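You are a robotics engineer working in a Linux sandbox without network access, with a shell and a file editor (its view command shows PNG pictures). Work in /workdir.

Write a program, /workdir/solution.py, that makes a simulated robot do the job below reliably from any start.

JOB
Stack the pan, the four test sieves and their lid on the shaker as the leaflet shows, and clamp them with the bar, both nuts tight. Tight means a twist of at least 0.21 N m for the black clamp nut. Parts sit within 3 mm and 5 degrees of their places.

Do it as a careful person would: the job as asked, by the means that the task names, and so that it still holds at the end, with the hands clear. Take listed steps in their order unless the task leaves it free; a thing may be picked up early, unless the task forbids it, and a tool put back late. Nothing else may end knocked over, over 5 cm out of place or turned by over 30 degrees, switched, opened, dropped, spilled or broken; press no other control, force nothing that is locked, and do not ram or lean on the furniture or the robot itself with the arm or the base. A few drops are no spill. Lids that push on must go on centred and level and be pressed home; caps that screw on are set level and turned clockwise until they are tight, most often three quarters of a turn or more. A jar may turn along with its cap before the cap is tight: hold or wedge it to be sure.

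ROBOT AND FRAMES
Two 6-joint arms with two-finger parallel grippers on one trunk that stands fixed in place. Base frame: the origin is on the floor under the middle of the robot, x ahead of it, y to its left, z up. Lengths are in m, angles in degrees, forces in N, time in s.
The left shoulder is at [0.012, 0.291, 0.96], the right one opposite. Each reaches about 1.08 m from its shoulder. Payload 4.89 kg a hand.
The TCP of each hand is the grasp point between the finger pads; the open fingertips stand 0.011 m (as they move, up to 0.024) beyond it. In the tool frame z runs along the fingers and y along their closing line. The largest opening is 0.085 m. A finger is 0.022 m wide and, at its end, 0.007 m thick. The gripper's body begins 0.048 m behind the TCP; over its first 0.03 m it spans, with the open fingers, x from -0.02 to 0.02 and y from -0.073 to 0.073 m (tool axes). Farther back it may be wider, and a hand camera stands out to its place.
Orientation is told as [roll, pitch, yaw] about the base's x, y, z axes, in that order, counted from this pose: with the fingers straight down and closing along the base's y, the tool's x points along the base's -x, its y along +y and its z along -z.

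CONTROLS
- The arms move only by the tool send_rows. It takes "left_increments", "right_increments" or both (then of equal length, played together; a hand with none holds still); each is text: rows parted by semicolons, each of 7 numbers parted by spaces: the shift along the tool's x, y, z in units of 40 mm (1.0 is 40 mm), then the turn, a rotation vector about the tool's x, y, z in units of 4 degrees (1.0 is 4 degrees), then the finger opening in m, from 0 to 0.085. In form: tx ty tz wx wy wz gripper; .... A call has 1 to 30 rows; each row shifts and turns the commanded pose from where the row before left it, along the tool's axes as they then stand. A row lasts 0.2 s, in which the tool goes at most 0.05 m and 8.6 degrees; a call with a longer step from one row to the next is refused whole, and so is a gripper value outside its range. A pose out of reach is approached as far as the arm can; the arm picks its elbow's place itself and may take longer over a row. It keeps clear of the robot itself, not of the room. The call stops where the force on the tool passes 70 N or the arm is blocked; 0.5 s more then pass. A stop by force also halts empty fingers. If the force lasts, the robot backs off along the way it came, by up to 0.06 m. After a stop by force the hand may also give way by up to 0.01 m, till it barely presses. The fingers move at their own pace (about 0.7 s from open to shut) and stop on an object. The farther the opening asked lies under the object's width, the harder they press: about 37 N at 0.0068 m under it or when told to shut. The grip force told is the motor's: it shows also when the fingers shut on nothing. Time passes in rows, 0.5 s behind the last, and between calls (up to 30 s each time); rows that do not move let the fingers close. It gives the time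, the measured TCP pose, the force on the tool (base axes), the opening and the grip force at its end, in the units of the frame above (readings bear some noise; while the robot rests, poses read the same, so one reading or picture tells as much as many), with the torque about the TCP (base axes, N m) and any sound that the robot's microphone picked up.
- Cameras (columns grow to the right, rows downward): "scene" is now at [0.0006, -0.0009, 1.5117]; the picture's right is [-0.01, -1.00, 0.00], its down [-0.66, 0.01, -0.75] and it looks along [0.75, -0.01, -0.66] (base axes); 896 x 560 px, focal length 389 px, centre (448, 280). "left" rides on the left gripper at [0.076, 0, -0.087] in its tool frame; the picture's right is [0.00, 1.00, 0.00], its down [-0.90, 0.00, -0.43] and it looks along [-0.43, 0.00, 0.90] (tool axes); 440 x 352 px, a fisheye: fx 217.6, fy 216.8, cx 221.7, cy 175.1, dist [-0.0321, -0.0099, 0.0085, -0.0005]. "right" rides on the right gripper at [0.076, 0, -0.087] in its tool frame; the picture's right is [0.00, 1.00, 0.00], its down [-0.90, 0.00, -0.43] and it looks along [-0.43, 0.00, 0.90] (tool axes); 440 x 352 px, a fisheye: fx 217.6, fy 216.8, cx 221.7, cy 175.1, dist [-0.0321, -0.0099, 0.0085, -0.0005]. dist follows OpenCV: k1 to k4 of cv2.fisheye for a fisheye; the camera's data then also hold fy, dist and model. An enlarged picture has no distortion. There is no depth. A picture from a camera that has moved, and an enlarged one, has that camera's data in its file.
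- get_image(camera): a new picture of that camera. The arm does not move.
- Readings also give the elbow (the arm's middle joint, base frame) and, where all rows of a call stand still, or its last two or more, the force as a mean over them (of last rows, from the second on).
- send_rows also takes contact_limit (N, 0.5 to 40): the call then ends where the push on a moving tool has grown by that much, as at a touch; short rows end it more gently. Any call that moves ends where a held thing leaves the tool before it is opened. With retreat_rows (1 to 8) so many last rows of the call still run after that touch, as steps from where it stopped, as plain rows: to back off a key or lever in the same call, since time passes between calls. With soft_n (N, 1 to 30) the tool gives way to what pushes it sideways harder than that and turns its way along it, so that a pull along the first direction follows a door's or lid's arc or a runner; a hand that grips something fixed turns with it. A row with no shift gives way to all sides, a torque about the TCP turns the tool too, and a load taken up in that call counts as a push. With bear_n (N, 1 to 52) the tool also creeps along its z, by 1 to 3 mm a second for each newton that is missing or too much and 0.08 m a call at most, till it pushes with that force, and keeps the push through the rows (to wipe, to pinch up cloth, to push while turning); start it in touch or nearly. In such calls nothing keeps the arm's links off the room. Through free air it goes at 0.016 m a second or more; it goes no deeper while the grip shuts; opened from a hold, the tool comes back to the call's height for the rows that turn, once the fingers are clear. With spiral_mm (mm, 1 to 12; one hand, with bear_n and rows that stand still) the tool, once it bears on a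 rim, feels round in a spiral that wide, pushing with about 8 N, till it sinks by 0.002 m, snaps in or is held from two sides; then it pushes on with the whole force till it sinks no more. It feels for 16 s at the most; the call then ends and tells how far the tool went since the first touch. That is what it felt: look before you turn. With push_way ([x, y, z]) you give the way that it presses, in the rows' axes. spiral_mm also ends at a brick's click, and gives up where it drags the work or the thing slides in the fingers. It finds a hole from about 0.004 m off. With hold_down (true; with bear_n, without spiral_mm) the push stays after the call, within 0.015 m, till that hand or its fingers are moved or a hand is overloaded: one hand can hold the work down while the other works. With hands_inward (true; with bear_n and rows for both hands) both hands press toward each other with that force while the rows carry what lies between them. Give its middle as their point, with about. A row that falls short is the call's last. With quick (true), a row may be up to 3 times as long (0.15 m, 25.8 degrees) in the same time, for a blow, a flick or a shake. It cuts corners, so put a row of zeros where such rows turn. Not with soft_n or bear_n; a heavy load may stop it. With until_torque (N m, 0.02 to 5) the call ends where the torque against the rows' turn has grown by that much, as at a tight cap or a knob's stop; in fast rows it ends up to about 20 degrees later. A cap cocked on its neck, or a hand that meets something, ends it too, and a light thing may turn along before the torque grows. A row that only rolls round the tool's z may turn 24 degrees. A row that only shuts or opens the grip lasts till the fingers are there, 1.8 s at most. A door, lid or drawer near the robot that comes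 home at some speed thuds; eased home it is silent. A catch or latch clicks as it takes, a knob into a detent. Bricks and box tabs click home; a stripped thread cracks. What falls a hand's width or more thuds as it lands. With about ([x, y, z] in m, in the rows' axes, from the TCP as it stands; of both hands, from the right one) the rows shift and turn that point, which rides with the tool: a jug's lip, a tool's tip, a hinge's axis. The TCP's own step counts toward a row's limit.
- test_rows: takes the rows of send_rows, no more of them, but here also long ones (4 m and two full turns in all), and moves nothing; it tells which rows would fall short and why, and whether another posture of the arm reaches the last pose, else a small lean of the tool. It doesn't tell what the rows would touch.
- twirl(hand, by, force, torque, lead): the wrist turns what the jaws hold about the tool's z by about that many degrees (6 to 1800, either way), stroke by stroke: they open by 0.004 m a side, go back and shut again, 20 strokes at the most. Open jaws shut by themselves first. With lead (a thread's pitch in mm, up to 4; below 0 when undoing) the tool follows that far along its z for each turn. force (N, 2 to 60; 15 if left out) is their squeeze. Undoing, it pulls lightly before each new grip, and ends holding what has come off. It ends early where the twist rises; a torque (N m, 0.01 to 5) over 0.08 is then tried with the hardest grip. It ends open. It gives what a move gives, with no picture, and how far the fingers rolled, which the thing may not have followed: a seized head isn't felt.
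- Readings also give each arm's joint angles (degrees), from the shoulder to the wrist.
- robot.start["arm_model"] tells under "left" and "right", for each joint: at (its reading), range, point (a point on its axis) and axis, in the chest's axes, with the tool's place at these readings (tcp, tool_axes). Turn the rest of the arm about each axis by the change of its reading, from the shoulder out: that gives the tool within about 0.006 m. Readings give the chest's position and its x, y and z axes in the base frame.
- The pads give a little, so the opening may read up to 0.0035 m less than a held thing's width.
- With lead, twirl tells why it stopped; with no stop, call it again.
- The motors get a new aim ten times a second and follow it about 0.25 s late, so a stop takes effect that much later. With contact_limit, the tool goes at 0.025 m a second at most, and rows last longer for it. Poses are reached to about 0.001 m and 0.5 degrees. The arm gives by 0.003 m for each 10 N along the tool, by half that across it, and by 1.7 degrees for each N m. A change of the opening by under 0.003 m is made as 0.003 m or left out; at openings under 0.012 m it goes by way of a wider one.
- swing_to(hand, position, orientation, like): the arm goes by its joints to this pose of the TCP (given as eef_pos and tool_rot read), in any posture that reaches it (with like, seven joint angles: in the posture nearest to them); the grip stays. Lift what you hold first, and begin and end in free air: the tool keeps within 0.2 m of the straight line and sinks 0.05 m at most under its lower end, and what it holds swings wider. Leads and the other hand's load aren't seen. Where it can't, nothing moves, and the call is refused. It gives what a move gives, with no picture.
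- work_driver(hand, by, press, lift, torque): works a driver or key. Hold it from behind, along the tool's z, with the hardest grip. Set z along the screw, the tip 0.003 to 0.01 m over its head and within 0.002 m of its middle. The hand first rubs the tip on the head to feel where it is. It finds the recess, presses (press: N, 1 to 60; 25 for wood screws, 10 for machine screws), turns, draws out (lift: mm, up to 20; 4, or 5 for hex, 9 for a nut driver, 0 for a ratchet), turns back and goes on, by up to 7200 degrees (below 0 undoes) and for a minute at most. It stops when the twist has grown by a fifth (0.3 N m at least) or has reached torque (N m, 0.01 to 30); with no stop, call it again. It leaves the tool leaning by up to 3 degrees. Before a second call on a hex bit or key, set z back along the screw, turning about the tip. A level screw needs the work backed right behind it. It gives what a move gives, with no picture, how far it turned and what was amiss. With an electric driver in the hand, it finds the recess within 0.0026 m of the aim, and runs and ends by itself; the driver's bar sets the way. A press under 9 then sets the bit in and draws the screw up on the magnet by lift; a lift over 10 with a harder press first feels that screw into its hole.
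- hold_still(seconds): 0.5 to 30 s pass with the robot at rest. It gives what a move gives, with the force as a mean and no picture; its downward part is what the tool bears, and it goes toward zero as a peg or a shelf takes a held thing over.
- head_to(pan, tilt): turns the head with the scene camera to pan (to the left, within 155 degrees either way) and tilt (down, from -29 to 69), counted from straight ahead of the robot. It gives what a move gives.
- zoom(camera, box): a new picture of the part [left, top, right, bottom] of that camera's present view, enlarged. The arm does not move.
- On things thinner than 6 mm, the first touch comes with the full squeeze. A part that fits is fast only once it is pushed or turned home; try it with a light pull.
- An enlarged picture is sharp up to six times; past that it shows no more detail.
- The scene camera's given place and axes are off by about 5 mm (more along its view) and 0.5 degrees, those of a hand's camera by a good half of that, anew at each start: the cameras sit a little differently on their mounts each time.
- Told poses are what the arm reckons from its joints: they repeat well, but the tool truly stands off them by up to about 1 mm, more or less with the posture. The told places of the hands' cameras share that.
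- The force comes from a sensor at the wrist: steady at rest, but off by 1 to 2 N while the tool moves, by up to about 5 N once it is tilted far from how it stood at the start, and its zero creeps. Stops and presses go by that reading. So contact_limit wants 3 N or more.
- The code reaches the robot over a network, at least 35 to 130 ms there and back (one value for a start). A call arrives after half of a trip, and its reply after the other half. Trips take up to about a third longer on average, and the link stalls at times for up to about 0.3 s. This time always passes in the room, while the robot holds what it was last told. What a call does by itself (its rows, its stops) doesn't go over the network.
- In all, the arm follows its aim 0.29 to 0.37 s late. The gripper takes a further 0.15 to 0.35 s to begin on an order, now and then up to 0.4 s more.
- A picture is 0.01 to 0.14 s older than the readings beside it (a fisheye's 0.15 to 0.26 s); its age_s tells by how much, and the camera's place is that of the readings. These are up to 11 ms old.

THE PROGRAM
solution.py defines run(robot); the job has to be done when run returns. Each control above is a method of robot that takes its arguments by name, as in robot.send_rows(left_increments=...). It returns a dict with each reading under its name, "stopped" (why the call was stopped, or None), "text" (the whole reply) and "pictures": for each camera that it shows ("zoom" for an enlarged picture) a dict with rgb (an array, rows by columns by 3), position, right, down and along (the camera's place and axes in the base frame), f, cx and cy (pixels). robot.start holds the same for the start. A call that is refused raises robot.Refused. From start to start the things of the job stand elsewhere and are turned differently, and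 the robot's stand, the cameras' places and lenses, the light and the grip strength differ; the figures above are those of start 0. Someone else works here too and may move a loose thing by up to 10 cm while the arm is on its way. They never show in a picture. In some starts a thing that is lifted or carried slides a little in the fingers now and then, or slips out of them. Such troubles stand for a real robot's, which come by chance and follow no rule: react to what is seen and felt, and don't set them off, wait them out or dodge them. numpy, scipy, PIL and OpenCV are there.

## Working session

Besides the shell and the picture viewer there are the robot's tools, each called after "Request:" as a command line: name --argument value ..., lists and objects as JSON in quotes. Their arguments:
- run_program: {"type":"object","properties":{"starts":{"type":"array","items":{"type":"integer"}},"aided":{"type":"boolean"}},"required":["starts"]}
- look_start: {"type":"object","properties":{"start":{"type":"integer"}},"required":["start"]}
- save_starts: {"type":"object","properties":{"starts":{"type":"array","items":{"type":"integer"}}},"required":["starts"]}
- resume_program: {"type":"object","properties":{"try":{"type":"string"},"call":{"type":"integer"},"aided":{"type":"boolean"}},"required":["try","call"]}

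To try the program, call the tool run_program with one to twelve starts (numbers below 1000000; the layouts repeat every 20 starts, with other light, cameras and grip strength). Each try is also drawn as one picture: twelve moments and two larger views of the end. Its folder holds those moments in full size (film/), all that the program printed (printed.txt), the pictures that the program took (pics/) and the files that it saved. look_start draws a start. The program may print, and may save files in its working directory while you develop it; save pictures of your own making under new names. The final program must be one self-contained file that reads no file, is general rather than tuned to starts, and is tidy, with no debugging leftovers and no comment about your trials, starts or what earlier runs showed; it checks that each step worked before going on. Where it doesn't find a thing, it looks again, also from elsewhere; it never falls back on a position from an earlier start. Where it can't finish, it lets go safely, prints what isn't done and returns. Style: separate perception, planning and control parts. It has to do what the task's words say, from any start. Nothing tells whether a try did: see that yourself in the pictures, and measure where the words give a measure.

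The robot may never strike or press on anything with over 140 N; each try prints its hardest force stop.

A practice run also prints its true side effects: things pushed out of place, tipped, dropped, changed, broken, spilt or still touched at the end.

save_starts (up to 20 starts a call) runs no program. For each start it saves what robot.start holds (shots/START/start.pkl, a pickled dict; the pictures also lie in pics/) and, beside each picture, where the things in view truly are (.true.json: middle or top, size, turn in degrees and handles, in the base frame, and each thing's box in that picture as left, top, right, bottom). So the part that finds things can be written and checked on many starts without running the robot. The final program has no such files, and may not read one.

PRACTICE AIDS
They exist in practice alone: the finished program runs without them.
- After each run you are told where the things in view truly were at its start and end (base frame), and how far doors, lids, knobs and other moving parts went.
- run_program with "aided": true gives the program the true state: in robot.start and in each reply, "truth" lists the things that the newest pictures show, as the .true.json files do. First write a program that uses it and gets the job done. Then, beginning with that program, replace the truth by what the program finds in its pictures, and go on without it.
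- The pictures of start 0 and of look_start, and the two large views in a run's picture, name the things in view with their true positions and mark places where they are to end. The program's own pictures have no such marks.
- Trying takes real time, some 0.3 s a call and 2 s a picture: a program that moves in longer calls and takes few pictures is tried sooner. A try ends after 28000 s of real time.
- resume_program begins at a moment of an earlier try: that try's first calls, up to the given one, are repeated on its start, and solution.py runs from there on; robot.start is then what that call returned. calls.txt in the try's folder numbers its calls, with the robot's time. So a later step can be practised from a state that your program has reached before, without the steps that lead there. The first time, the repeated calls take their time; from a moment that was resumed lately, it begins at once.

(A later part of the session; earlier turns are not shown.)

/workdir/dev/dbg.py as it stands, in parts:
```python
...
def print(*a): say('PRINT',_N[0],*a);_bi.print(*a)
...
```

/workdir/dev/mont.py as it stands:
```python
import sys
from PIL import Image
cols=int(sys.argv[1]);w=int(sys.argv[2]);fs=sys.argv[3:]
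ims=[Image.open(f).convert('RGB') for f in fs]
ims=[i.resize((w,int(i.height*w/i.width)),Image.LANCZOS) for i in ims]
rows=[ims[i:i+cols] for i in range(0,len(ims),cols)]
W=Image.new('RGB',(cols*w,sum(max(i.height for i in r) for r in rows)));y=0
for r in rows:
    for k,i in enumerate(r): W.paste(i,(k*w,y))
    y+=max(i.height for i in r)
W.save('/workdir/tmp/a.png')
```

Request:
run_program --starts '[21,22,23,29]' --aided true

```text
start 21: the program ran to its end; ended at 1073 s after 531 calls; force stops 0; side effects: none; picture: runs/016_start21/film.png
truly, at the start (base frame, m): steel catch pan middle [0.8, -0.167, 0.756], turned -79.0 degrees; blue test sieve middle [0.916, 0.447, 0.756], turned -108.0 degrees; green test sieve middle [0.883, -0.35, 0.756], turned -120.0 degrees; yellow test sieve middle [0.696, 0.401, 0.756], turned -71.0 degrees; red test sieve middle [0.929, 0.255, 0.756], turned -86.0 degrees; sieve lid middle [1.041, -0.139, 0.757], turned -92.0 degrees; clamp bar middle [0.721, 0.031, 0.758], turned -69.0 degrees; black clamp nut middle [0.72, 0.186, 0.748], turned 24.0 degrees; black clamp nut middle [0.702, -0.133, 0.748], turned -7.0 degrees; bar rest middle [0.721, 0.031, 0.746], turned -69.0 degrees
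truly, at the end (base frame, m): steel catch pan middle [0.875, 0.05, 0.81], turned -77.0 degrees; blue test sieve middle [0.876, 0.049, 0.835], turned -109.0 degrees; green test sieve middle [0.875, 0.05, 0.86], turned -121.0 degrees; yellow test sieve middle [0.875, 0.051, 0.885], turned -70.0 degrees; red test sieve middle [0.876, 0.051, 0.91], turned -85.0 degrees; sieve lid middle [0.876, 0.051, 0.936], turned -91.0 degrees; clamp bar middle [0.874, 0.051, 0.935], turned -90.0 degrees; black clamp nut middle [0.875, 0.124, 0.947], turned 117.0 degrees; black clamp nut middle [0.875, -0.024, 0.952], turned 138.0 degrees
the fingers missed the nut right; trying again
the nut left stands a twist of 0.34 N m
the nut right stands a twist of 0.25 N m
the nut left stands a twist of 0.40 N m
The stack is clamped.

start 22: the program ran to its end; ended at 1399 s after 712 calls; force stops 0; side effects: none; picture: runs/016_start22/film.png
truly, at the start (base frame, m): steel catch pan middle [0.802, -0.171, 0.756], turned -96.0 degrees; blue test sieve middle [0.898, 0.427, 0.756], turned -92.0 degrees; green test sieve middle [0.744, -0.313, 0.756], turned -109.0 degrees; yellow test sieve middle [0.702, 0.361, 0.756], turned -68.0 degrees; red test sieve middle [0.912, 0.271, 0.756], turned -73.0 degrees; sieve lid middle [0.977, -0.19, 0.757], turned -66.0 degrees; clamp bar middle [0.708, 0.029, 0.758], turned -87.0 degrees; black clamp nut middle [0.66, 0.159, 0.748], turned -29.0 degrees; black clamp nut middle [0.697, -0.12, 0.748], turned 6.0 degrees
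truly, at the end (base frame, m): steel catch pan middle [0.875, 0.05, 0.81], turned -98.0 degrees; blue test sieve middle [0.876, 0.05, 0.835], turned -94.0 degrees; green test sieve middle [0.876, 0.05, 0.86], turned -109.0 degrees; yellow test sieve middle [0.877, 0.05, 0.885], turned -69.0 degrees; red test sieve middle [0.876, 0.05, 0.91], turned -75.0 degrees; sieve lid middle [0.876, 0.05, 0.936], turned -66.0 degrees; clamp bar middle [0.874, 0.051, 0.934], turned -90.0 degrees; black clamp nut middle [0.875, 0.124, 0.947], turned 145.0 degrees; black clamp nut middle [0.875, -0.024, 0.949], turned 10.0 degrees
the nut left stands a twist of 0.25 N m
the nut right stands a twist of 0.33 N m
the nut left stands a twist of 0.26 N m
The stack is clamped.

start 23: the program ran to its end; ended at 1510 s after 771 calls; force stops 0; side effects: none; picture: runs/016_start23/film.png
truly, at the start (base frame, m): steel catch pan middle [0.803, -0.167, 0.756], turned -88.0 degrees; blue test sieve middle [0.919, 0.414, 0.756], turned -96.0 degrees; green test sieve middle [0.859, -0.299, 0.756], turned -88.0 degrees; yellow test sieve middle [0.723, 0.318, 0.756], turned -94.0 degrees; red test sieve middle [0.89, 0.273, 0.756], turned -100.0 degrees; sieve lid middle [1.028, -0.076, 0.757], turned -112.0 degrees; clamp bar middle [0.682, 0.056, 0.758], turned -103.0 degrees; black clamp nut middle [0.76, 0.19, 0.748], turned -29.0 degrees; black clamp nut middle [0.662, -0.112, 0.748], turned -18.0 degrees; bar rest middle [0.682, 0.056, 0.746], turned -103.0 degrees
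truly, at the end (base frame, m): steel catch pan middle [0.874, 0.05, 0.81], turned -86.0 degrees; blue test sieve middle [0.875, 0.051, 0.835], turned -94.0 degrees; green test sieve middle [0.875, 0.051, 0.86], turned -86.0 degrees; yellow test sieve middle [0.876, 0.052, 0.885], turned -91.0 degrees; red test sieve middle [0.875, 0.052, 0.91], turned -98.0 degrees; sieve lid middle [0.876, 0.051, 0.936], turned -112.0 degrees; clamp bar middle [0.876, 0.05, 0.934], turned -90.0 degrees; black clamp nut middle [0.875, 0.124, 0.948], turned 158.0 degrees; black clamp nut middle [0.875, -0.024, 0.947], turned -128.0 degrees
the nut left stands a twist of 0.31 N m
the nut right stands a twist of 0.30 N m
the right hand did not get there: out of reach; trying again
the nut left stands a twist of 0.32 N m
Giving up: the left hand did not get there: out of reach
The stack is clamped.

start 29: the program ran to its end; ended at 2277 s after 1220 calls; force stops 0; side effects: none; picture: runs/016_start29/film.png
truly, at the start (base frame, m): steel catch pan middle [0.794, -0.152, 0.756], turned -77.0 degrees; blue test sieve middle [0.919, 0.404, 0.756], turned -97.0 degrees; green test sieve middle [0.797, -0.32, 0.756], turned -114.0 degrees; yellow test sieve middle [0.696, 0.361, 0.756], turned -82.0 degrees; red test sieve middle [0.888, 0.266, 0.756], turned -87.0 degrees; sieve lid middle [1.052, -0.056, 0.757], turned -117.0 degrees; clamp bar middle [0.683, 0.056, 0.758], turned -96.0 degrees; black clamp nut middle [0.675, 0.188, 0.748], turned 12.0 degrees; black clamp nut middle [0.65, -0.106, 0.748], turned -16.0 degrees; bar rest middle [0.683, 0.056, 0.746], turned -96.0 degrees
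truly, at the end (base frame, m): steel catch pan middle [0.875, 0.049, 0.81], turned -77.0 degrees; blue test sieve middle [0.876, 0.049, 0.835], turned -98.0 degrees; green test sieve middle [0.876, 0.049, 0.86], turned -116.0 degrees; yellow test sieve middle [0.876, 0.049, 0.886], turned -83.0 degrees; red test sieve middle [0.876, 0.049, 0.911], turned -87.0 degrees; sieve lid middle [0.876, 0.049, 0.937], turned -123.0 degrees; clamp bar middle [0.875, 0.051, 0.936], turned -90.0 degrees; black clamp nut middle [0.875, 0.124, 0.946], turned 39.0 degrees; black clamp nut middle [0.875, -0.024, 0.953], turned 113.0 degrees
the nut left stands a twist of only 0.22 N m; trying again
the nut left stands a twist of only 0.24 N m; trying again
the nut left stands a twist of 0.26 N m
the left hand did not get there: out of reach; trying again
the nut right stands a twist of 0.33 N m
the nut left stands a twist of only 0.22 N m; trying again
the nut left stands a twist of only 0.23 N m; trying again
the nut left stands a twist of 0.25 N m
Giving up: the bar does not lie level
The stack is clamped.
```

```bash
cd /workdir; for s in 21 22 23 29; do echo "#### $s"; awk '/== install bar/{f=1} f' runs/016_start$s/log.txt | grep -vE "^ #|find|PLAN" | cut -c1-190 | grep -E "SEAT|TURN|TIGHTEN|==|PRINT|STROKES|^ ?[0-9 -]+\.|run_down" | cut -c1-170 | head -34; done
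```

```text
#### 21
== install bar from call 140
SEAT 157 bar [-0.3  0.3  0.2] lean 0.6 True
SEAT 160 bar [-0.2  0.  -1.1] lean 1.0 True
== install nut left from call 160
SEAT 175 nut left [-1.2  0.5  1. ] lean 0.6 True
SEAT 178 nut left [-0.8  0.3  0.5] lean 0.2 True
== run_down nut left from call 178
STROKES left -22.5 75.0 cost 3.7 [  0. -10.   0.]
TURN 233 1872 [0.03 0.06 0.05 0.02 0.04 0.08 0.03 0.02 0.05 0.04 0.07 0.06 0.02] False
== install nut right from call 238
PRINT 247 the fingers missed the nut right; trying again
SEAT 267 nut right [-1.   0.1  0.5] lean 0.2 True
SEAT 270 nut right [-1.4 -0.   0.6] lean 0.2 True
== run_down nut right from call 270
STROKES right 22.5 60.0 cost 6.1 [  0. -20.   0.]
TURN 281 1872 [0.16 0.22] True
== balance nut right from call 286
STROKES right 22.5 52.5 cost 6.1 [  0. -20.   0.]
TURN 296 2160 [0.17 0.17] True
TURN 300 -75 [-0.15] False
== tighten nut left from call 302
STROKES left -22.5 75.0 cost 3.7 [  0. -10.   0.]
TIGHTEN 408 [ 0.03  0.02  0.02 -0.   -0.01  0.01 -0.    0.01  0.    0.02  0.01  0.01  0.02  0.03  0.02  0.03  0.03  0.01  0.02  0.02 -0.02 -0.   -0.    0.01 -0.02  0.01  
  0.02  0.03  0.    0.03  0.02  0.03  0.03  0.02  0.05  0.03  0.02 -0.01  0.03  0.02  0.02  0.03  0.08  0.07  0.06  0.05  0.06  0.07  0.05  0.06  0.06  0.04  0.05  0.1   
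  0.2   0.29  0.28  0.29  0.27  0.26  0.23  0.29  0.36  0.34  0.29  0.28  0.23  0.33  0.39  0.33  0.29  0.13  0.36  0.37  0.35  0.28] 0.34
PRINT 410 the nut left stands a twist of 0.34 N m
== tighten nut right from call 410
STROKES right 22.5 52.5 cost 6.1 [  0. -20.   0.]
TIGHTEN 515 [0.03 0.09 0.14 0.09 0.2  0.11 0.1  0.15 0.19 0.17 0.22 0.21 0.16 0.19 0.11 0.13 0.17 0.15 0.12 0.1  0.13 0.22 0.17 0.21 0.17 0.17 0.21 0.17 0.09 0.19 0.21 0.
 0.15 0.17 0.22 0.12 0.14 0.17 0.21 0.16 0.12 0.16 0.13 0.18 0.26 0.19 0.2  0.21 0.19 0.1  0.15 0.18 0.21 0.14 0.16 0.18 0.14 0.2  0.22 0.32 0.21 0.24 0.23 0.11 0.12 0.11
 0.16 0.22 0.29 0.17 0.22 0.17] 0.25
PRINT 517 the nut right stands a twist of 0.25 N m
== tighten nut left from call 517
STROKES left -22.5 75.0 cost 3.6 [  0. -10.   0.]
#### 22
== install bar from call 143
SEAT 160 bar [0.8 0.1 0.8] lean 1.3 True
SEAT 163 bar [ 0.8  0.6 -1.9] lean 0.4 True
== install nut left from call 163
SEAT 178 nut left [-0.9  0.   0.3] lean 0.2 True
SEAT 181 nut left [-0.7 -0.1  0.6] lean 0.6 True
== run_down nut left from call 181
STROKES left -22.5 75.0 cost 3.8 [  0. -10.   0.]
TURN 236 1872 [ 0.02  0.05  0.04  0.02  0.05  0.04  0.06  0.03 -0.01  0.07  0.04 -0.    0.02] False
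== install nut right from call 241
SEAT 257 nut right [-0.9  0.1  0.2] lean 0.1 True
SEAT 260 nut right [-0.9 -0.1 -0.2] lean 0.3 True
== run_down nut right from call 260
STROKES right 22.5 52.5 cost 6.1 [  0. -20.   0.]
TURN 279 1872 [0.11 0.07 0.1  0.13] True
== balance nut right from call 284
STROKES right 22.5 52.5 cost 6.1 [  0. -20.   0.]
TURN 322 2160 [0.07 0.07 0.09 0.06 0.12 0.08 0.07 0.1  0.1 ] True
TURN 326 -75 [-0.04] False
== tighten nut left from call 328
STROKES left -22.5 75.0 cost 3.6 [ 0. -5.  0.]
TIGHTEN 469 [ 0.01  0.01  0.02  0.02  0.01  0.03  0.02  0.01 -0.01  0.01  0.03  0.01  0.02  0.02  0.02  0.01  0.03  0.01  0.03  0.03  0.03  0.02  0.01  0.01  0.01  0.02  
  0.03  0.02  0.03  0.04  0.03  0.03  0.05  0.02  0.02  0.03  0.03  0.03  0.02  0.03  0.04  0.06  0.05  0.12  0.11  0.07  0.09  0.1   0.13  0.19  0.16  0.18  0.21  0.16  
  0.15  0.11  0.23  0.21  0.22  0.16  0.06  0.23  0.23  0.17  0.13  0.22  0.25  0.21  0.18  0.06  0.28  0.24  0.2   0.15  0.19  0.23  0.22  0.2   0.08  0.3   0.25  0.22  
  0.11  0.31  0.27  0.22  0.09  0.32  0.27  0.22  0.19  0.26  0.27  0.26  0.19  0.15  0.32  0.29  0.24  0.1   0.36  0.3   0.2 ] 0.25
PRINT 471 the nut left stands a twist of 0.25 N m
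== tighten nut right from call 471
STROKES right 22.5 60.0 cost 6.1 [  0. -20.   0.]
TIGHTEN 565 [0.09 0.11 0.1  0.19 0.17 0.17 0.16 0.22 0.19 0.29 0.25 0.2  0.23 0.19 0.21 0.25 0.17 0.12 0.17 0.15 0.18 0.25 0.27 0.2  0.18 0.22 0.21 0.23 0.23 0.22 0.21 0.
 0.19 0.19 0.16 0.17 0.16 0.2  0.22 0.2  0.17 0.15 0.15 0.16 0.22 0.21 0.25 0.22 0.2  0.25 0.26 0.28 0.28 0.28 0.22 0.18 0.22 0.14 0.23 0.26 0.26 0.26 0.27 0.26 0.29 0.32
PRINT 567 the nut right stands a twist of 0.33 N m
== tighten nut left from call 567
STROKES left -22.5 75.0 cost 3.6 [ 0. -5.  0.]
TIGHTEN 708 [ 0.13  0.33  0.27  0.14  0.02  0.35  0.2   0.14  0.06  0.33  0.24  0.15  0.04  0.33  0.22  0.13  0.11  0.46  0.21  0.16  0.02  0.36  0.2   0.14  0.03  0.31  
#### 23
== install bar from call 140
SEAT 157 bar [0.5 0.3 0.8] lean 1.3 True
SEAT 160 bar [ 0.9  0.6 -1.8] lean 0.4 True
== install nut left from call 160
SEAT 175 nut left [-1.1  0.3  0.6] lean 0.8 True
SEAT 178 nut left [-0.9 -0.   0.2] lean 0.4 True
== run_down nut left from call 178
STROKES left -22.5 75.0 cost 3.8 [  0. -10.   0.]
TURN 233 1872 [-0.01 -0.02  0.05  0.02 -0.    0.01 -0.    0.02  0.05  0.02 -0.    0.03  0.03] False
== install nut right from call 238
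SEAT 254 nut right [-0.8  0.3 -0.1] lean 0.7 True
SEAT 257 nut right [-0.6  0.1 -0.4] lean 0.2 True
== run_down nut right from call 257
STROKES right 22.5 52.5 cost 6.1 [  0. -20.   0.]
TURN 332 1872 [ 0.05  0.05  0.01  0.04  0.02  0.02  0.04 -0.02  0.01  0.03  0.06 -0.    0.04  0.02 -0.01  0.03  0.02 -0.01] False
== balance nut right from call 337
STROKES right 22.5 60.0 cost 6.1 [  0. -20.   0.]
TURN 355 2160 [-0.    0.03  0.23  0.27] True
TURN 359 -75 [-0.26] False
== tighten nut left from call 361
STROKES left -15.0 75.0 cost 3.6 [ 0. -5.  0.]
TIGHTEN 502 [ 0.06  0.07  0.09  0.07  0.11  0.17  0.2   0.31  0.25  0.19  0.22  0.15  0.33  0.24  0.22  0.12  0.28  0.39  0.24  0.22  0.21  0.43  0.27  0.24  0.11  0.34  
  0.28  0.31  0.25  0.16  0.29  0.3   0.31  0.21  0.26  0.4   0.23  0.22  0.06  0.42  0.29  0.21  0.13  0.33  0.32  0.21  0.01  0.35  0.35  0.23  0.14  0.28  0.29  0.18  
  0.3   0.43  0.24  0.19  0.22  0.38  0.3   0.15  0.12  0.35  0.28  0.11  0.02  0.31  0.14 -0.   -0.06  0.23  0.13  0.1  -0.09  0.31  0.1   0.06 -0.1   0.26  0.2   0.07 -
  0.25  0.26  0.12  0.02  0.34  0.17  0.08  0.02  0.21  0.17  0.13 -0.    0.17  0.19  0.15  0.07  0.23  0.22  0.1   0.02  0.32] 0.31
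PRINT 504 the nut left stands a twist of 0.31 N m
== tighten nut right from call 504
STROKES right 22.5 60.0 cost 6.1 [  0. -20.   0.]
TIGHTEN 621 [0.25 0.13 0.22 0.25 0.23 0.22 0.16 0.37 0.29 0.25 0.1  0.34 0.32 0.18 0.16 0.27 0.32 0.21 0.19 0.3  0.36 0.3  0.24 0.25 0.35 0.29 0.2  0.09 0.36 0.29 0.2  0.
 0.13 0.29 0.31 0.31 0.18 0.2  0.18 0.17 0.09 0.29 0.31 0.24 0.15 0.14 0.35 0.13 0.14 0.12 0.35 0.24 0.19 0.01 0.31 0.3  0.22 0.09 0.38 0.28 0.2  0.09 0.41 0.35 0.26 0.12
 0.3  0.25 0.11 0.22 0.35 0.3  0.18 0.33 0.38 0.28 0.16 0.27 0.31 0.29 0.14 0.23 0.22 0.24] 0.30
PRINT 623 the nut right stands a twist of 0.30 N m
== tighten nut left from call 623
STROKES left -15.0 75.0 cost 3.6 [ 0. -5.  0.]
#### 29
== install bar from call 140
SEAT 157 bar [-0.7 -0.1  0.1] lean 0.9 True
SEAT 160 bar [-0.3  0.1 -2.1] lean 1.3 True
== install nut left from call 160
SEAT 175 nut left [-0.5 -0.1  0.3] lean 0.5 True
SEAT 178 nut left [-0.8 -0.3  0.8] lean 0.5 True
== run_down nut left from call 178
STROKES left -22.5 75.0 cost 3.7 [  0. -10.   0.]
TURN 233 1872 [ 0.02 -0.01  0.02  0.04 -0.    0.02  0.02  0.01  0.01  0.01  0.    0.03  0.  ] False
== install nut right from call 238
SEAT 254 nut right [-0.9  0.2  0.5] lean 0.1 True
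SEAT 257 nut right [-0.8  0.3 -0.2] lean 0.4 True
== run_down nut right from call 257
STROKES right 22.5 52.5 cost 6.1 [  0. -20.   0.]
TURN 272 1872 [0.09 0.12 0.13] True
== balance nut right from call 277
STROKES right 22.5 52.5 cost 6.2 [  0. -20.   0.]
TURN 287 2160 [0.18 0.11] True
TURN 291 -75 [-0.12] False
== tighten nut left from call 293
STROKES left -22.5 75.0 cost 3.6 [ 0. -5.  0.]
TIGHTEN 434 [ 0.02  0.01  0.02  0.03  0.01  0.02  0.04  0.04  0.04  0.01 -0.    0.02  0.02  0.02  0.01  0.01  0.04  0.03  0.03  0.03  0.02  0.02  0.01  0.01  0.02  0.03  
  0.01  0.01  0.03  0.02  0.03  0.01  0.04  0.02  0.01  0.03  0.01  0.01  0.01  0.01  0.02  0.03  0.03  0.01  0.03  0.03  0.03  0.01  0.02  0.05  0.02  0.02  0.03  0.04  
  0.08  0.11  0.09  0.13  0.12  0.13  0.13  0.08  0.14  0.19  0.19  0.13  0.13  0.18  0.18  0.21  0.19  0.13  0.21  0.22  0.19  0.17  0.04  0.21  0.22  0.19  0.15  0.14  
  0.26  0.2   0.12  0.25  0.25  0.22  0.17  0.04  0.26  0.25  0.18  0.1   0.25  0.23  0.21  0.12  0.22  0.26  0.2   0.18  0.05] 0.22
PRINT 436 the nut left stands a twist of only 0.22 N m; trying again
STROKES left -22.5 75.0 cost 3.6 [ 0. -5.  0.]
TIGHTEN 578 [0.28 0.25 0.2  0.08 0.29 0.27 0.2  0.09 0.27 0.28 0.24 0.13 0.2  0.26 0.24 0.15 0.08 0.28 0.21 0.17 0.02 0.29 0.26 0.18 0.09 0.3  0.19 0.19 0.08 0.25 0.26 0.
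 0.21 0.13 0.09 0.32 0.26 0.18 0.04 0.29 0.25 0.18 0.05 0.36 0.26 0.15 0.07 0.3  0.27 0.19 0.11 0.31 0.3  0.2  0.1  0.27 0.29 0.21 0.12 0.25 0.29 0.21 0.13 0.17 0.31 0.23
 0.03 0.31 0.24 0.16 0.05 0.33 0.26 0.16 0.03 0.35 0.28 0.18 0.1  0.34 0.29 0.17 0.06 0.33 0.27 0.18 0.12 0.3  0.3  0.22 0.15 0.26 0.3  0.17 0.11 0.28 0.29 0.25 0.13 0.2 
 0.22 0.09 0.12] 0.24
PRINT 580 the nut left stands a twist of only 0.24 N m; trying again
STROKES left -22.5 75.0 cost 3.6 [ 0. -5.  0.]
TIGHTEN 722 [ 0.36  0.27  0.16  0.07  0.35  0.26  0.18  0.05  0.37  0.27  0.17  0.07  0.38  0.27  0.18  0.07  0.41  0.29  0.2   0.14  0.35  0.26  0.19  0.09  0.35  0.27  
```

```bash
cd /workdir
awk '/== install nut right/{f=1} f' runs/016_start21/log.txt | cut -c1-200 | sed -n '1,62p' | sed 's/send //; s/{.contact_limit.: /cl/'
```

```text
== install nut right from call 238
PLAN nut right right cost 0.98 tool [  0. -10.  22.] [  0. -10.  22.]
 #239 532.1 l n22  [0.4977, 0.5803, 1.1193] [-0.2, -0.1, -0.2] F [0.5, 0.3, 0.0] T [-0.06, 0.05, 0.01] w 0.0424 0.2 
 #240 538.0 r n24  [0.8739, -0.0267, 0.9946] [-0.1, -9.7, 22.3] F [-1.0, 0.1, 0.4] T [0.0, -0.13, -0.03] w 0.0497 0.1 
  fit 241 rod at [0.8746 0.0513 0.7927] d [ 0.4 -0.2  0.1] [0. 0. 0.] lean 0.0 sup 0.66 
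 #242 541.5 r n12  [0.6994, -0.1355, 0.8141] [-0.2, -9.7, 22.3] F [-0.8, 0.5, 0.0] T [-0.04, -0.11, -0.01] w 0.0497 0.0 
  find 243 nut right [ 0.702  -0.1305  0.7572] -0 like 1.06
  fit 244 nut at [ 0.701  -0.1318  0.7579] d [-1.  -1.3  0.7] [0. 0. 0.] lean 0.0 sup 0.73 err [-1.   1.2  0.9] tilt 0
 #245 543.3 r n2 cl6} [0.6997, -0.1354, 0.802] [-0.2, -9.7, 22.3] F [-0.8, 0.2, 0.3] T [-0.03, -0.1, -0.01] w 0.0497 0.2 
 #246 545.6 r n8 cl6} [0.699, -0.1354, 0.7698] [-0.1, -9.7, 22.3] F [-1.1, 0.0, 0.2] T [0.01, -0.14, 0.0] w 0.0497 0.0 
 #247 547.4 r n1  [0.699, -0.1354, 0.7698] [-0.1, -9.7, 22.3] F [-0.9, 0.0, 0.3] T [0.0, -0.11, 0.0] w 0.0 27.7 
PRINT 247 the fingers missed the nut right; trying again
 #248 549.1 r n1  [0.699, -0.1354, 0.7698] [-0.1, -9.7, 22.3] F [-1.2, 0.2, 0.4] T [-0.02, -0.15, -0.01] w 0.0501 0.1 
 #249 550.7 r n4  [0.699, -0.1353, 0.7996] [-0.1, -9.7, 22.3] F [-1.2, 0.3, -0.4] T [-0.02, -0.18, -0.04] w 0.0501 0.1 
 #250 553.9 r n9  [0.6392, -0.1617, 0.9367] [-0.2, -4.8, 24.1] F [-0.6, 0.2, -0.2] T [-0.03, -0.09, -0.02] w 0.0848 0.0 
  find 251 nut right [ 0.7225 -0.2123  0.7572] -0 like 1.19
  fit 252 nut at [ 0.7256 -0.2126  0.7575] d [ 3.1 -0.4  0.3] [0. 0. 0.] lean 0.0 sup 0.72 err [-0.4  1.4  0.5] tilt 0
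PLAN nut right right cost 0.98 tool [  0. -10.  22.] [  0. -10.  22.]
 #253 558.5 r n12  [0.873, -0.0258, 0.998] [-0.4, -9.5, 22.5] F [-1.3, 0.2, -0.1] T [-0.03, -0.18, -0.03] w 0.0501 0.1 
  fit 254 rod at [0.8749 0.0513 0.7927] d [ 0.7 -0.2  0.1] [0. 0. 0.] lean 0.0 sup 0.65 
 #255 562.1 r n13  [0.7234, -0.2161, 0.8142] [-0.2, -9.8, 22.5] F [-1.2, 0.0, 0.0] T [0.01, -0.17, -0.01] w 0.0501 0.0 
  find 256 nut right [ 0.7261 -0.2121  0.7572] -0 like 1.05
  fit 257 nut at [ 0.7246 -0.2133  0.7582] d [-1.4 -1.1  1. ] [0. 0. 0.] lean 0.0 sup 0.72 err [-1.4  0.7  1.2] tilt 0
 #258 563.9 r n2 cl6} [0.7225, -0.2169, 0.8027] [-0.2, -9.8, 22.5] F [-0.3, 0.2, 0.2] T [-0.02, -0.05, 0.0] w 0.0501 0.1 
 #259 566.3 r n8 cl6} [0.7228, -0.2168, 0.77] [-0.2, -9.8, 22.5] F [-0.7, 0.2, 0.3] T [-0.03, -0.08, -0.01] w 0.0501 0.1 
 #260 567.8 r n1  [0.7228, -0.2168, 0.77] [-0.2, -9.8, 22.5] F [-0.5, 0.2, 0.4] T [-0.05, -0.06, -0.01] w 0.0316 34.0 
 #261 569.6 r n5  [0.7229, -0.2167, 0.8151] [-0.2, -9.8, 22.5] F [-1.1, 0.3, -0.3] T [-0.03, -0.15, -0.04] w 0.0316 33.9 
  fit 262 nut at [ 0.7252 -0.2141  0.8028] d [ 0.5 -1.  -0.4] [ 0.3 -1.1  0. ] lean 1.1 sup 0.75 err [-0.8  0.9  0.8] tilt 1
 #263 574.2 r n18  [0.8743, -0.0237, 0.9998] [0.0, -8.7, 22.4] F [-1.1, -0.1, -0.5] T [0.02, -0.16, -0.01] w 0.0316 33.9 
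  fit 264 nut at [ 0.8762 -0.0214  0.9874] d [-0.1 -0.2 -0.1] [0.3 0.  0. ] lean 0.3 sup 0.74 err [-0.8  0.6  0.4] tilt 0
 #265 575.9 r n3  [0.8732, -0.0244, 0.996] [-0.4, -8.5, 22.5] F [-0.4, 0.3, -0.1] T [-0.03, -0.05, 0.0] w 0.0316 33.8 
 #266 579.0 r n13 cl8} [0.8721, -0.0252, 0.9763] [-0.3, -8.2, 22.5] F [-5.1, -0.4, 0.8] T [-0.06, -0.14, 0.0] w 0.0316 33.9 stopped in row 12 (right hand): the force on the tool c
  fit 267 nut at [ 0.8742 -0.023   0.9642] d [ 0.2 -0.   0.3] [ 0.3 -0.3 -0. ] lean 0.2 sup 0.71 err [-0.8  1.   1.2] tilt 0
SEAT 267 nut right [-1.   0.1  0.5] lean 0.2 True
 #268 581.0 r n1  [0.872, -0.0252, 0.9763] [-0.4, -8.3, 22.5] F [-0.8, 0.1, 0.3] T [-0.02, -0.1, 0.0] w 0.0504 0.1 
 #269 583.0 r n6  [0.8737, -0.0249, 1.0211] [-0.4, -8.3, 22.5] F [-0.7, 0.3, -0.5] T [-0.03, -0.12, -0.04] w 0.0504 0.0 
  fit 270 nut at [ 0.8739 -0.0232  0.9643] d [-0.3 -0.2  0.1] [ 0. -0. -0.] lean 0.2 sup 0.63 err [-1.1  0.8  1.3] tilt 0
SEAT 270 nut right [-1.4 -0.   0.6] lean 0.2 True
== run_down nut right from call 270
STROKES right 22.5 60.0 cost 6.1 [  0. -20.   0.]
 #271 585.6 r n6  [0.8696, -0.0279, 1.0052] [-0.1, -19.9, 22.4] F [-0.8, 0.5, -0.7] T [-0.06, -0.13, -0.04] w 0.0424 0.0 
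 #272 587.9 r n8 cl8} [0.8697, -0.0278, 0.9757] [-0.1, -19.9, 22.4] F [-0.8, 0.9, -0.4] T [-0.12, -0.11, -0.06] w 0.0424 0.1 
  fit 273 nut at [ 0.8735 -0.0234  0.9642] d [-0.4 -0.2  0.6] [0. 0. 0.] lean 0.0 sup 0.71 err [-1.5  0.6  1.2] tilt 0
 #274 590.8 r n9  [0.8736, -0.0315, 0.9753] [0.0, -19.7, 80.6] F [-1.4, 1.1, -0.3] T [-0.12, -0.18, -0.07] w 0.0424 0.1 
 #275 592.4 r n1  [0.874, -0.0316, 0.9753] [0.0, -19.7, 81.1] F [-1.4, 1.4, 0.1] T [-0.16, -0.19, -0.1] w 0.0316 18.6 
 #276 596.3 r n16  [0.8689, -0.0196, 0.9749] [-0.1, -19.9, -36.1] F [-2.0, 5.2, 0.8] T [0.08, 0.17, 0.1] w 0.0316 18.7 
 #277 598.5 r n1  [0.8689, -0.0196, 0.9749] [-0.1, -19.9, -36.2] F [-0.4, -1.3, 0.5] T [0.16, -0.03, 0.04] w 0.042 0.1 
 #278 602.5 r n16  [0.8753, -0.032, 0.9761] [-0.1, -19.8, 80.8] F [-2.0, 1.7, -0.2] T [-0.2, -0.26, -0.12] w 0.042 0.1 
 #279 603.9 r n1  [0.8741, -0.0316, 0.9764] [0.3, -19.8, 80.9] F [-8.9, 2.2, 0.1] T [-0.17, -0.27, -0.07] w 0.0316 19.2 
 #280 607.8 r n16  [0.8692, -0.0196, 0.9762] [-0.3, -19.8, -35.8] F [-4.4, 0.8, 0.9] T [0.15, 0.17, 0.07] w 0.0316 19.0 
 #281 609.6 r n1  [0.8692, -0.0196, 0.9762] [-0.3, -19.9, -35.8] F [0.1, -0.7, 0.8] T [0.1, 0.04, 0.03] w 0.042 0.1 
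TURN 281 1872 [0.16 0.22] True
 #282 612.2 r n9  [0.8709, -0.027, 0.9758] [-0.2, -19.9, 22.5] F [-1.5, 0.2, -1.1] T [-0.01, -0.25, -0.04] w 0.042 0.0 
  fit 283 nut at [ 0.8737 -0.0232  0.9634] d [-1.  -1.2  0.5] [0. 0. 0.] lean 0.0 sup 0.72 err [-1.3  0.8  1.4] tilt 0
 #284 613.4 r n1  [0.8708, -0.0269, 0.9759] [-0.3, -19.9, 22.4] F [-1.5, 0.1, -0.4] T [0.0, -0.22, -0.03] w 0.042 0.0 
 #285 615.2 r n5  [0.8708, -0.027, 1.0054] [-0.3, -19.9, 22.4] F [-0.8, 0.1, -0.6] T [0.0, -0.12, -0.03] w 0.042 0.0 
  fit 286 bar at [0.8742 0.0511 0.9396] d [-0.3  0.   0.3] [-0.2 -0.7 -0.1] lean 0.5 sup 0.61 err [-1.8  1.1  0.6] tilt 0
== balance nut right from call 286
STROKES right 22.5 52.5 cost 6.1 [  0. -20.   0.]
 #287 617.4 r n5  [0.8708, -0.027, 1.0053] [-0.3, -19.9, 22.4] F [-1.0, 0.0, -0.6] T [0.02, -0.15, -0.03] w 0.042 0.1 
 #288 619.8 r n8 cl8} [0.8709, -0.0269, 0.9752] [-0.3, -19.9, 22.4] F [-1.0, 0.0, 0.2] T [0.0, -0.12, -0.02] w 0.042 0.0 
 #289 622.1 r n8  [0.8737, -0.0309, 0.9752] [-0.1, -19.8, 73.8] F [-1.7, 1.5, -0.7] T [-0.16, -0.24, -0.1] w 0.042 0.0 
```

```bash
cd /workdir && grep -B7 -A3 "out of reach" runs/016_start23/log.txt | cut -c1-260 | sed 's/send //'
```

```text
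 0.3  0.25 0.11 0.22 0.35 0.3  0.18 0.33 0.38 0.28 0.16 0.27 0.31 0.29 0.14 0.23 0.22 0.24] 0.30
 #622 1249.0 r n9  [0.869, -0.0249, 0.9685] [-0.2, -20.4, 22.2] F [0.7, -0.7, 0.8] T [0.07, 0.11, 0.04] w 0.042 0.0 
 #623 1250.7 r n5  [0.8686, -0.0251, 0.9991] [-0.2, -20.4, 22.2] F [0.8, -0.5, -0.1] T [0.06, 0.1, 0.03] w 0.042 0.1 
PRINT 623 the nut right stands a twist of 0.30 N m
== tighten nut left from call 623
STROKES left -15.0 75.0 cost 3.6 [ 0. -5.  0.]
 #624 1256.4 r n24  [0.4942, -0.5768, 1.1222] [-0.4, -0.1, -0.2] F [1.0, -0.4, 0.4] T [0.03, 0.15, 0.02] w 0.042 0.0 
PRINT 624 the right hand did not get there: out of reach; trying again
 #625 1257.7 r n1  [0.4942, -0.5768, 1.1222] [-0.4, -0.1, -0.2] F [0.8, -0.3, 0.6] T [0.02, 0.12, 0.02] w 0.05 0.1 
 #626 1259.2 r n4  [0.4941, -0.5769, 1.1522] [-0.4, -0.1, -0.2] F [0.8, -0.5, 0.1] T [0.05, 0.11, 0.02] w 0.05 0.0 
STROKES left -15.0 75.0 cost 3.6 [ 0. -5.  0.]
--
 0.32 0.24 0.1 ] 0.32
 #768 1502.9 l n11  [0.8741, 0.1262, 0.967] [-0.3, -4.9, -15.3] F [0.4, -0.1, -0.8] T [0.01, 0.06, 0.02] w 0.0417 0.1 
 #769 1504.6 l n5  [0.8738, 0.1262, 0.9972] [-0.3, -4.8, -15.3] F [0.0, -0.2, -0.2] T [0.02, 0.01, 0.01] w 0.0417 0.0 
PRINT 769 the nut left stands a twist of 0.32 N m
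  fit 770 bar at [0.8772 0.0514 0.9388] d [ 0.2 -0.2  0.4] [2.3 0.1 1. ] lean 2.7 sup 0.55 err [ 1.2  1.4 -1.2] tilt 0
SEAT 770 bar [ 0.2 -0.2  0.4] lean 2.7 True
 #771 1510.0 l n22  [0.5042, 0.5844, 1.1206] [-0.3, 0.4, -0.4] F [0.3, -0.3, -0.6] T [0.04, 0.05, 0.0] w 0.0417 0.1 
PRINT 771 Giving up: the left hand did not get there: out of reach
PRINT 771 The stack is clamped.
```

```bash
cd /workdir && for s in 21 22 23 29; do echo "#### $s"; awk '/== run_down/{f=1} /== install|== bal/{f=0} f' runs/016_start$s/log.txt | grep -E "fit|TURN" | cut -c1-150 | sed 's/\[0. 0. 0.\] lean 0.0//; s/TURN.*\[/TURN [/' | cut -c1-130; grep "^==" -A1 runs/016_start$s/log.txt >/dev/null; python3 - <<E
import re
t=0;out=[]
for l in open('runs/016_start$s/log.txt'):
    m=re.match(r' #\d+ ([\d.]+)',l)
    if m:t=float(m.group(1))
    if l.startswith('=='): out.append('%s@%d'%(l.split(' from')[0][3:].replace('install ',''),t))
print(' '.join(out))
E
done; grep -hE "SEAT|sha at|rod at" runs/016_start29/log.txt | cut -c1-170 | head -32
```

```text
#### 21
  fit 181 nut at [0.8738 0.125  0.9647] d [-0.6  0.   1.1]  sup 0.71 err [-1.2  1.   1.7] tilt 0
TURN [0.03 0.06 0.05 0.02 0.04 0.08 0.03 0.02 0.05 0.04 0.07 0.06 0.02] False
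  fit 235 nut at [0.874  0.1247 0.9579] d [-1.1  0.5  0.8]  sup 0.69 err [-1.   0.7  0.9] tilt 0
  fit 238 bar at [0.875  0.0508 0.9395] d [ 0.5 -0.2  0.2] [ 0.4 -0.5  0.2] lean 0.5 sup 0.67 err [-1.   0.8  0.5] tilt 0
  fit 273 nut at [ 0.8735 -0.0234  0.9642] d [-0.4 -0.2  0.6]  sup 0.71 err [-1.5  0.6  1.2] tilt 0
TURN [0.16 0.22] True
  fit 283 nut at [ 0.8737 -0.0232  0.9634] d [-1.  -1.2  0.5]  sup 0.72 err [-1.3  0.8  1.4] tilt 0
  fit 286 bar at [0.8742 0.0511 0.9396] d [-0.3  0.   0.3] [-0.2 -0.7 -0.1] lean 0.5 sup 0.61 err [-1.8  1.1  0.6] tilt 0
find_shaker@0 calibrate@9 survey@54 pan@61 blue@107 green@141 yellow@180 red@218 lid@246 bar@285 nut left@326 run_down nut left@354 nut right@526 run_down nut right@583 balance nut right@615 tighten nut left@650 tighten nut right@844 tighten nut left@1038
#### 22
  fit 184 nut at [0.8752 0.1235 0.9636] d [-0.6  0.1  0.4]  sup 0.72 err [ 0.2 -0.5  0.6] tilt 0
TURN [ 0.02  0.05  0.04  0.02  0.05  0.04  0.06  0.03 -0.01  0.07  0.04 -0.    0.02] False
  fit 238 nut at [0.8745 0.1233 0.9568] d [-0.4 -0.9  0.1]  sup 0.69 err [-0.5 -0.7 -0.2] tilt 0
  fit 241 bar at [0.8763 0.0497 0.9386] d [-0.5 -0.3  0.2] [-0.3  0.7  0.1] lean 0.4 sup 0.66 err [ 1.3 -1.3 -0.4] tilt 0
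  fit 263 nut at [ 0.8748 -0.0248  0.964 ] d [-0.9 -0.1  0.7]  sup 0.69 err [-0.2 -0.8  1. ] tilt 0
TURN [0.11 0.07 0.1  0.13] True
  fit 281 nut at [ 0.8752 -0.0246  0.9622] d [-1.2  0.4  0.4]  sup 0.70 err [ 0.2 -0.6  0.2] tilt 0
  fit 284 bar at [0.8764 0.0504 0.9384] d [-0.3  0.4 -0. ] [-0.3  0.3  0. ] lean 0.1 sup 0.61 err [ 1.4 -0.6 -0.6] tilt 0
find_shaker@0 calibrate@8 survey@53 pan@60 blue@106 green@138 yellow@176 red@212 lid@239 bar@278 nut left@318 run_down nut left@349 nut right@535 run_down nut right@571 balance nut right@622 tighten nut left@741 tighten nut right@985 tighten nut left@1151
#### 23
  fit 181 nut at [0.8755 0.1249 0.963 ] d [-0.2 -0.1  0.2]  sup 0.70 err [ 0.5  0.9 -0. ] tilt 0
TURN [-0.01 -0.02  0.05  0.02 -0.    0.01 -0.    0.02  0.05  0.02 -0.    0.03  0.03] False
  fit 235 nut at [0.8755 0.1247 0.9562] d [ 0.7  0.6 -0.1]  sup 0.66 err [ 0.5  0.7 -0.8] tilt 0
  fit 238 bar at [0.8768 0.0512 0.9379] d [-0.3 -0.4 -0.4] [-0.4  0.6 -0. ] lean 0.5 sup 0.67 err [ 0.8  0.2 -1.1] tilt 0
  fit 260 nut at [ 0.8745 -0.0229  0.9631] d [-0.8 -0.1  0.3]  sup 0.61 err [-0.5  1.1  0.1] tilt 0
TURN [ 0.05  0.05  0.01  0.04  0.02  0.02  0.04 -0.02  0.01  0.03  0.06 -0.    0.04  0.02 -0.01  0.03  0.02 -0.01] False
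  fit 334 nut at [ 0.8749 -0.0227  0.9564] d [-1.8  0.5  0.1]  sup 0.61 err [-0.1  1.3 -0.6] tilt 0
  fit 337 bar at [0.8765 0.0525 0.9381] d [-0.6  0.9 -0.2] [-0.3  0.1 -0.4] lean 0.0 sup 0.62 err [ 0.5  1.5 -0.9] tilt 0
find_shaker@0 calibrate@8 survey@53 pan@59 blue@106 green@134 yellow@173 red@208 lid@235 bar@271 nut left@310 run_down nut left@340 nut right@510 run_down nut right@547 balance nut right@741 tighten nut left@799 tighten nut right@1043 tighten nut left@1250
#### 29
  fit 181 nut at [0.8739 0.1252 0.9633] d [-0.  -0.   0.1]  sup 0.72 err [-1.1  1.2  0.3] tilt 0
TURN [ 0.02 -0.01  0.02  0.04 -0.    0.02  0.02  0.01  0.01  0.01  0.    0.03  0.  ] False
  fit 235 nut at [0.8736 0.125  0.9568] d [-1.   1.3  0.1]  sup 0.69 err [-1.4  1.  -0.2] tilt 0
  fit 238 bar at [0.8751 0.0511 0.938 ] d [ 0.3 -0.2  0.6] [ 0.2 -0.4  0.1] lean 0.8 sup 0.66 err [-0.9  0.1 -1. ] tilt 0
  fit 260 nut at [ 0.8735 -0.0228  0.9639] d [-0.6 -0.3  0.7]  sup 0.69 err [-1.5  1.2  0.9] tilt 0
TURN [0.09 0.12 0.13] True
  fit 274 nut at [ 0.8733 -0.0228  0.9629] d [-1.1 -1.1  0.7]  sup 0.67 err [-1.7  1.2  0.9] tilt 0
  fit 277 bar at [0.8746 0.0522 0.939 ] d [-0.2  0.9  1.6] [ 0.1 -0.9 -0.2] lean 0.5 sup 0.57 err [-1.4  1.2  0. ] tilt 0
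find_shaker@0 calibrate@8 survey@54 pan@61 blue@107 green@137 yellow@176 red@213 lid@241 bar@278 nut left@317 run_down nut left@345 nut right@533 run_down nut right@569 balance nut right@615 tighten nut left@655 tighten nut right@1405 tighten nut left@1520
  fit 15 sha at [0.8744 0.0507 0.7922] d [ 2.9  1.2 -0.3] [0. 0. 0.] lean 0.0 sup 0.81 [-2.05  0.97  1.08] [-0.1232 -0.0268  0.0182] 
  fit 24 sha at [0.8749 0.048  0.7929] d [ 0.4 -2.7  0.7] [ 0.   0.  -0.1] lean 0.0 sup 0.75 [0.33 3.09 0.23] [0.0935 0.0705 0.1617] 
  fit 31 sha at [0.8742 0.0504 0.7924] d [-0.2 -0.3  0.1] [0. 0. 0.] lean 0.0 sup 0.75 
SEAT 44 pan [-0.2 -0.3  0. ] lean 0.2 True
SEAT 47 pan [-0.1 -0.3  0.1] lean 0.0 True
SEAT 62 blue [-0.1 -1.5 -0.4] lean 0.2 True
SEAT 65 blue [-0.5 -1.2  0. ] lean 0.1 True
SEAT 81 green [-1.   0.6  0.2] lean 0.3 True
SEAT 84 green [-1.1  0.4  0.4] lean 0.1 True
SEAT 100 yellow [-0.7 -0.4  0.4] lean 0.3 True
SEAT 103 yellow [-0.5 -0.4  0.4] lean 0.0 True
SEAT 118 red [ 0.4 -0.7 -0. ] lean 0.2 True
SEAT 121 red [ 0.2 -0.7  0.3] lean 0.1 True
SEAT 137 lid [ 0.8 -0.4 -0.2] lean 0.2 True
SEAT 140 lid [ 1.2 -0.4 -1.2] lean 0.2 True
  fit 144 rod at [0.8745 0.0514 0.793 ] d [0.  0.7 0.8] [ 0.  0. -0.] lean 0.0 sup 0.57 
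SEAT 157 bar [-0.7 -0.1  0.1] lean 0.9 True
SEAT 160 bar [-0.3  0.1 -2.1] lean 1.3 True
  fit 162 rod at [0.8747 0.0507 0.7919] d [ 0.3  0.  -0.4] [0. 0. 0.] lean 0.0 sup 0.63 
SEAT 175 nut left [-0.5 -0.1  0.3] lean 0.5 True
SEAT 178 nut left [-0.8 -0.3  0.8] lean 0.5 True
  fit 241 rod at [0.875  0.0515 0.7924] d [0.5 0.8 0.2] [0. 0. 0.] lean 0.0 sup 0.63 
SEAT 254 nut right [-0.9  0.2  0.5] lean 0.1 True
SEAT 257 nut right [-0.8  0.3 -0.2] lean 0.4 True
SEAT 1219 bar [ 1.2 -0.6  2.8] lean 2.4 False
```

```bash
cd /workdir && cat > dev/stats.py <<'E'
import re,sys,glob,collections,numpy as np
S=collections.defaultdict(list)
for pat in sys.argv[1:]:
  for f in sorted(glob.glob(f'/workdir/runs/{pat}*/log.txt')):
    step=''
    for l in open(f):
        if l.startswith('=='): step=l.split()[1]
        m=re.match(r'  find \d+ (\w+).*like (.*)',l)
        if m: S['like %s %s'%('head' if step in('survey','find_shaker') else 'hand',m.group(1))].append(float(m.group(2)))
        m=re.match(r'  fit \d+ (\w+).*sup ([\d.]+)',l)
        if m: S['sup '+m.group(1)].append(float(m.group(2)))
        m=re.match(r'SEAT \d+ (\w+).*\[(.*)\] lean ([\d.]+) True',l)
        if m:
            k=m.group(1) if m.group(1) in('lid','bar','nut','pan') else 'sieve';v=np.array(m.group(2).split(),float)
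            S['seat z '+k].append(v[2]);S['seat lean '+k].append(float(m.group(3)))
for k in sorted(S): v=np.sort(S[k]);print('%-18s n%-3d'%(k,len(v)),v[:3],np.median(v).round(2),v[-2:])
E
python3 dev/stats.py 016; python3 dev/mont.py 4 390 runs/016_start2[1239]/leaflet.png
```

```text
like hand bar      n4   [0.92 0.94 0.95] 0.94 [0.95 1.02]
like hand blue     n5   [0.74 0.74 0.79] 0.79 [0.84 1.23]
like hand green    n4   [0.65 0.67 0.68] 0.68 [0.68 0.7 ]
like hand lid      n4   [0.81 0.81 0.83] 0.82 [0.83 0.88]
like hand nut      n10  [0.97 0.99 0.99] 1.06 [1.16 1.19]
like hand pan      n4   [0.61 0.64 0.67] 0.66 [0.67 0.76]
like hand red      n4   [0.77 0.78 0.8 ] 0.79 [0.8  0.85]
like hand shaker   n4   [0.69 0.69 0.7 ] 0.7 [0.7  0.73]
like hand yellow   n4   [0.86 0.87 0.88] 0.88 [0.88 0.89]
like head bar      n4   [1.03 1.1  1.11] 1.1 [1.11 1.14]
like head blue     n4   [1.38 1.4  1.41] 1.4 [1.41 1.41]
like head green    n4   [1.34 1.37 1.39] 1.38 [1.39 1.4 ]
like head lid      n4   [0.9  0.9  1.01] 0.96 [1.01 1.04]
like head nut      n8   [1.05 1.07 1.08] 1.08 [1.09 1.09]
like head pan      n4   [0.89 0.91 0.91] 0.91 [0.91 0.93]
like head red      n4   [1.5  1.53 1.55] 1.54 [1.55 1.57]
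like head shaker   n4   [1.07 1.08 1.08] 1.08 [1.08 1.09]
like head yellow   n4   [1.53 1.54 1.55] 1.54 [1.55 1.62]
seat lean bar      n11  [0.4 0.4 0.6] 1.3 [2.1 2.7]
seat lean lid      n8   [0.1 0.2 0.2] 0.2 [0.7 0.8]
seat lean nut      n16  [0.1 0.1 0.2] 0.35 [0.7 0.8]
seat lean pan      n8   [0.  0.1 0.1] 0.2 [0.2 0.3]
seat lean sieve    n32  [0. 0. 0.] 0.1 [0.3 0.4]
seat z bar         n11  [-2.1 -1.9 -1.8] 0.2 [0.8 2. ]
seat z lid         n8   [-1.5 -1.2 -1.2] -0.85 [-0.4 -0.2]
seat z nut         n16  [-0.4 -0.2 -0.2] 0.4 [0.8 1. ]
seat z pan         n8   [-0.2 -0.   0. ] 0.15 [0.5 0.5]
seat z sieve       n32  [-0.4 -0.2 -0.2] 0.25 [0.4 0.6]
sup bar            n32  [0.55 0.57 0.59] 0.68 [0.85 0.85]
sup lid            n20  [0.43 0.52 0.53] 0.62 [0.72 0.76]
sup nut            n58  [0.61 0.61 0.61] 0.69 [0.75 0.75]
sup rin            n121 [0.65 0.69 0.74] 0.83 [0.89 0.89]
sup rod            n13  [0.54 0.57 0.58] 0.63 [0.67 0.69]
sup sha            n12  [0.73 0.74 0.75] 0.77 [0.8  0.81]
```

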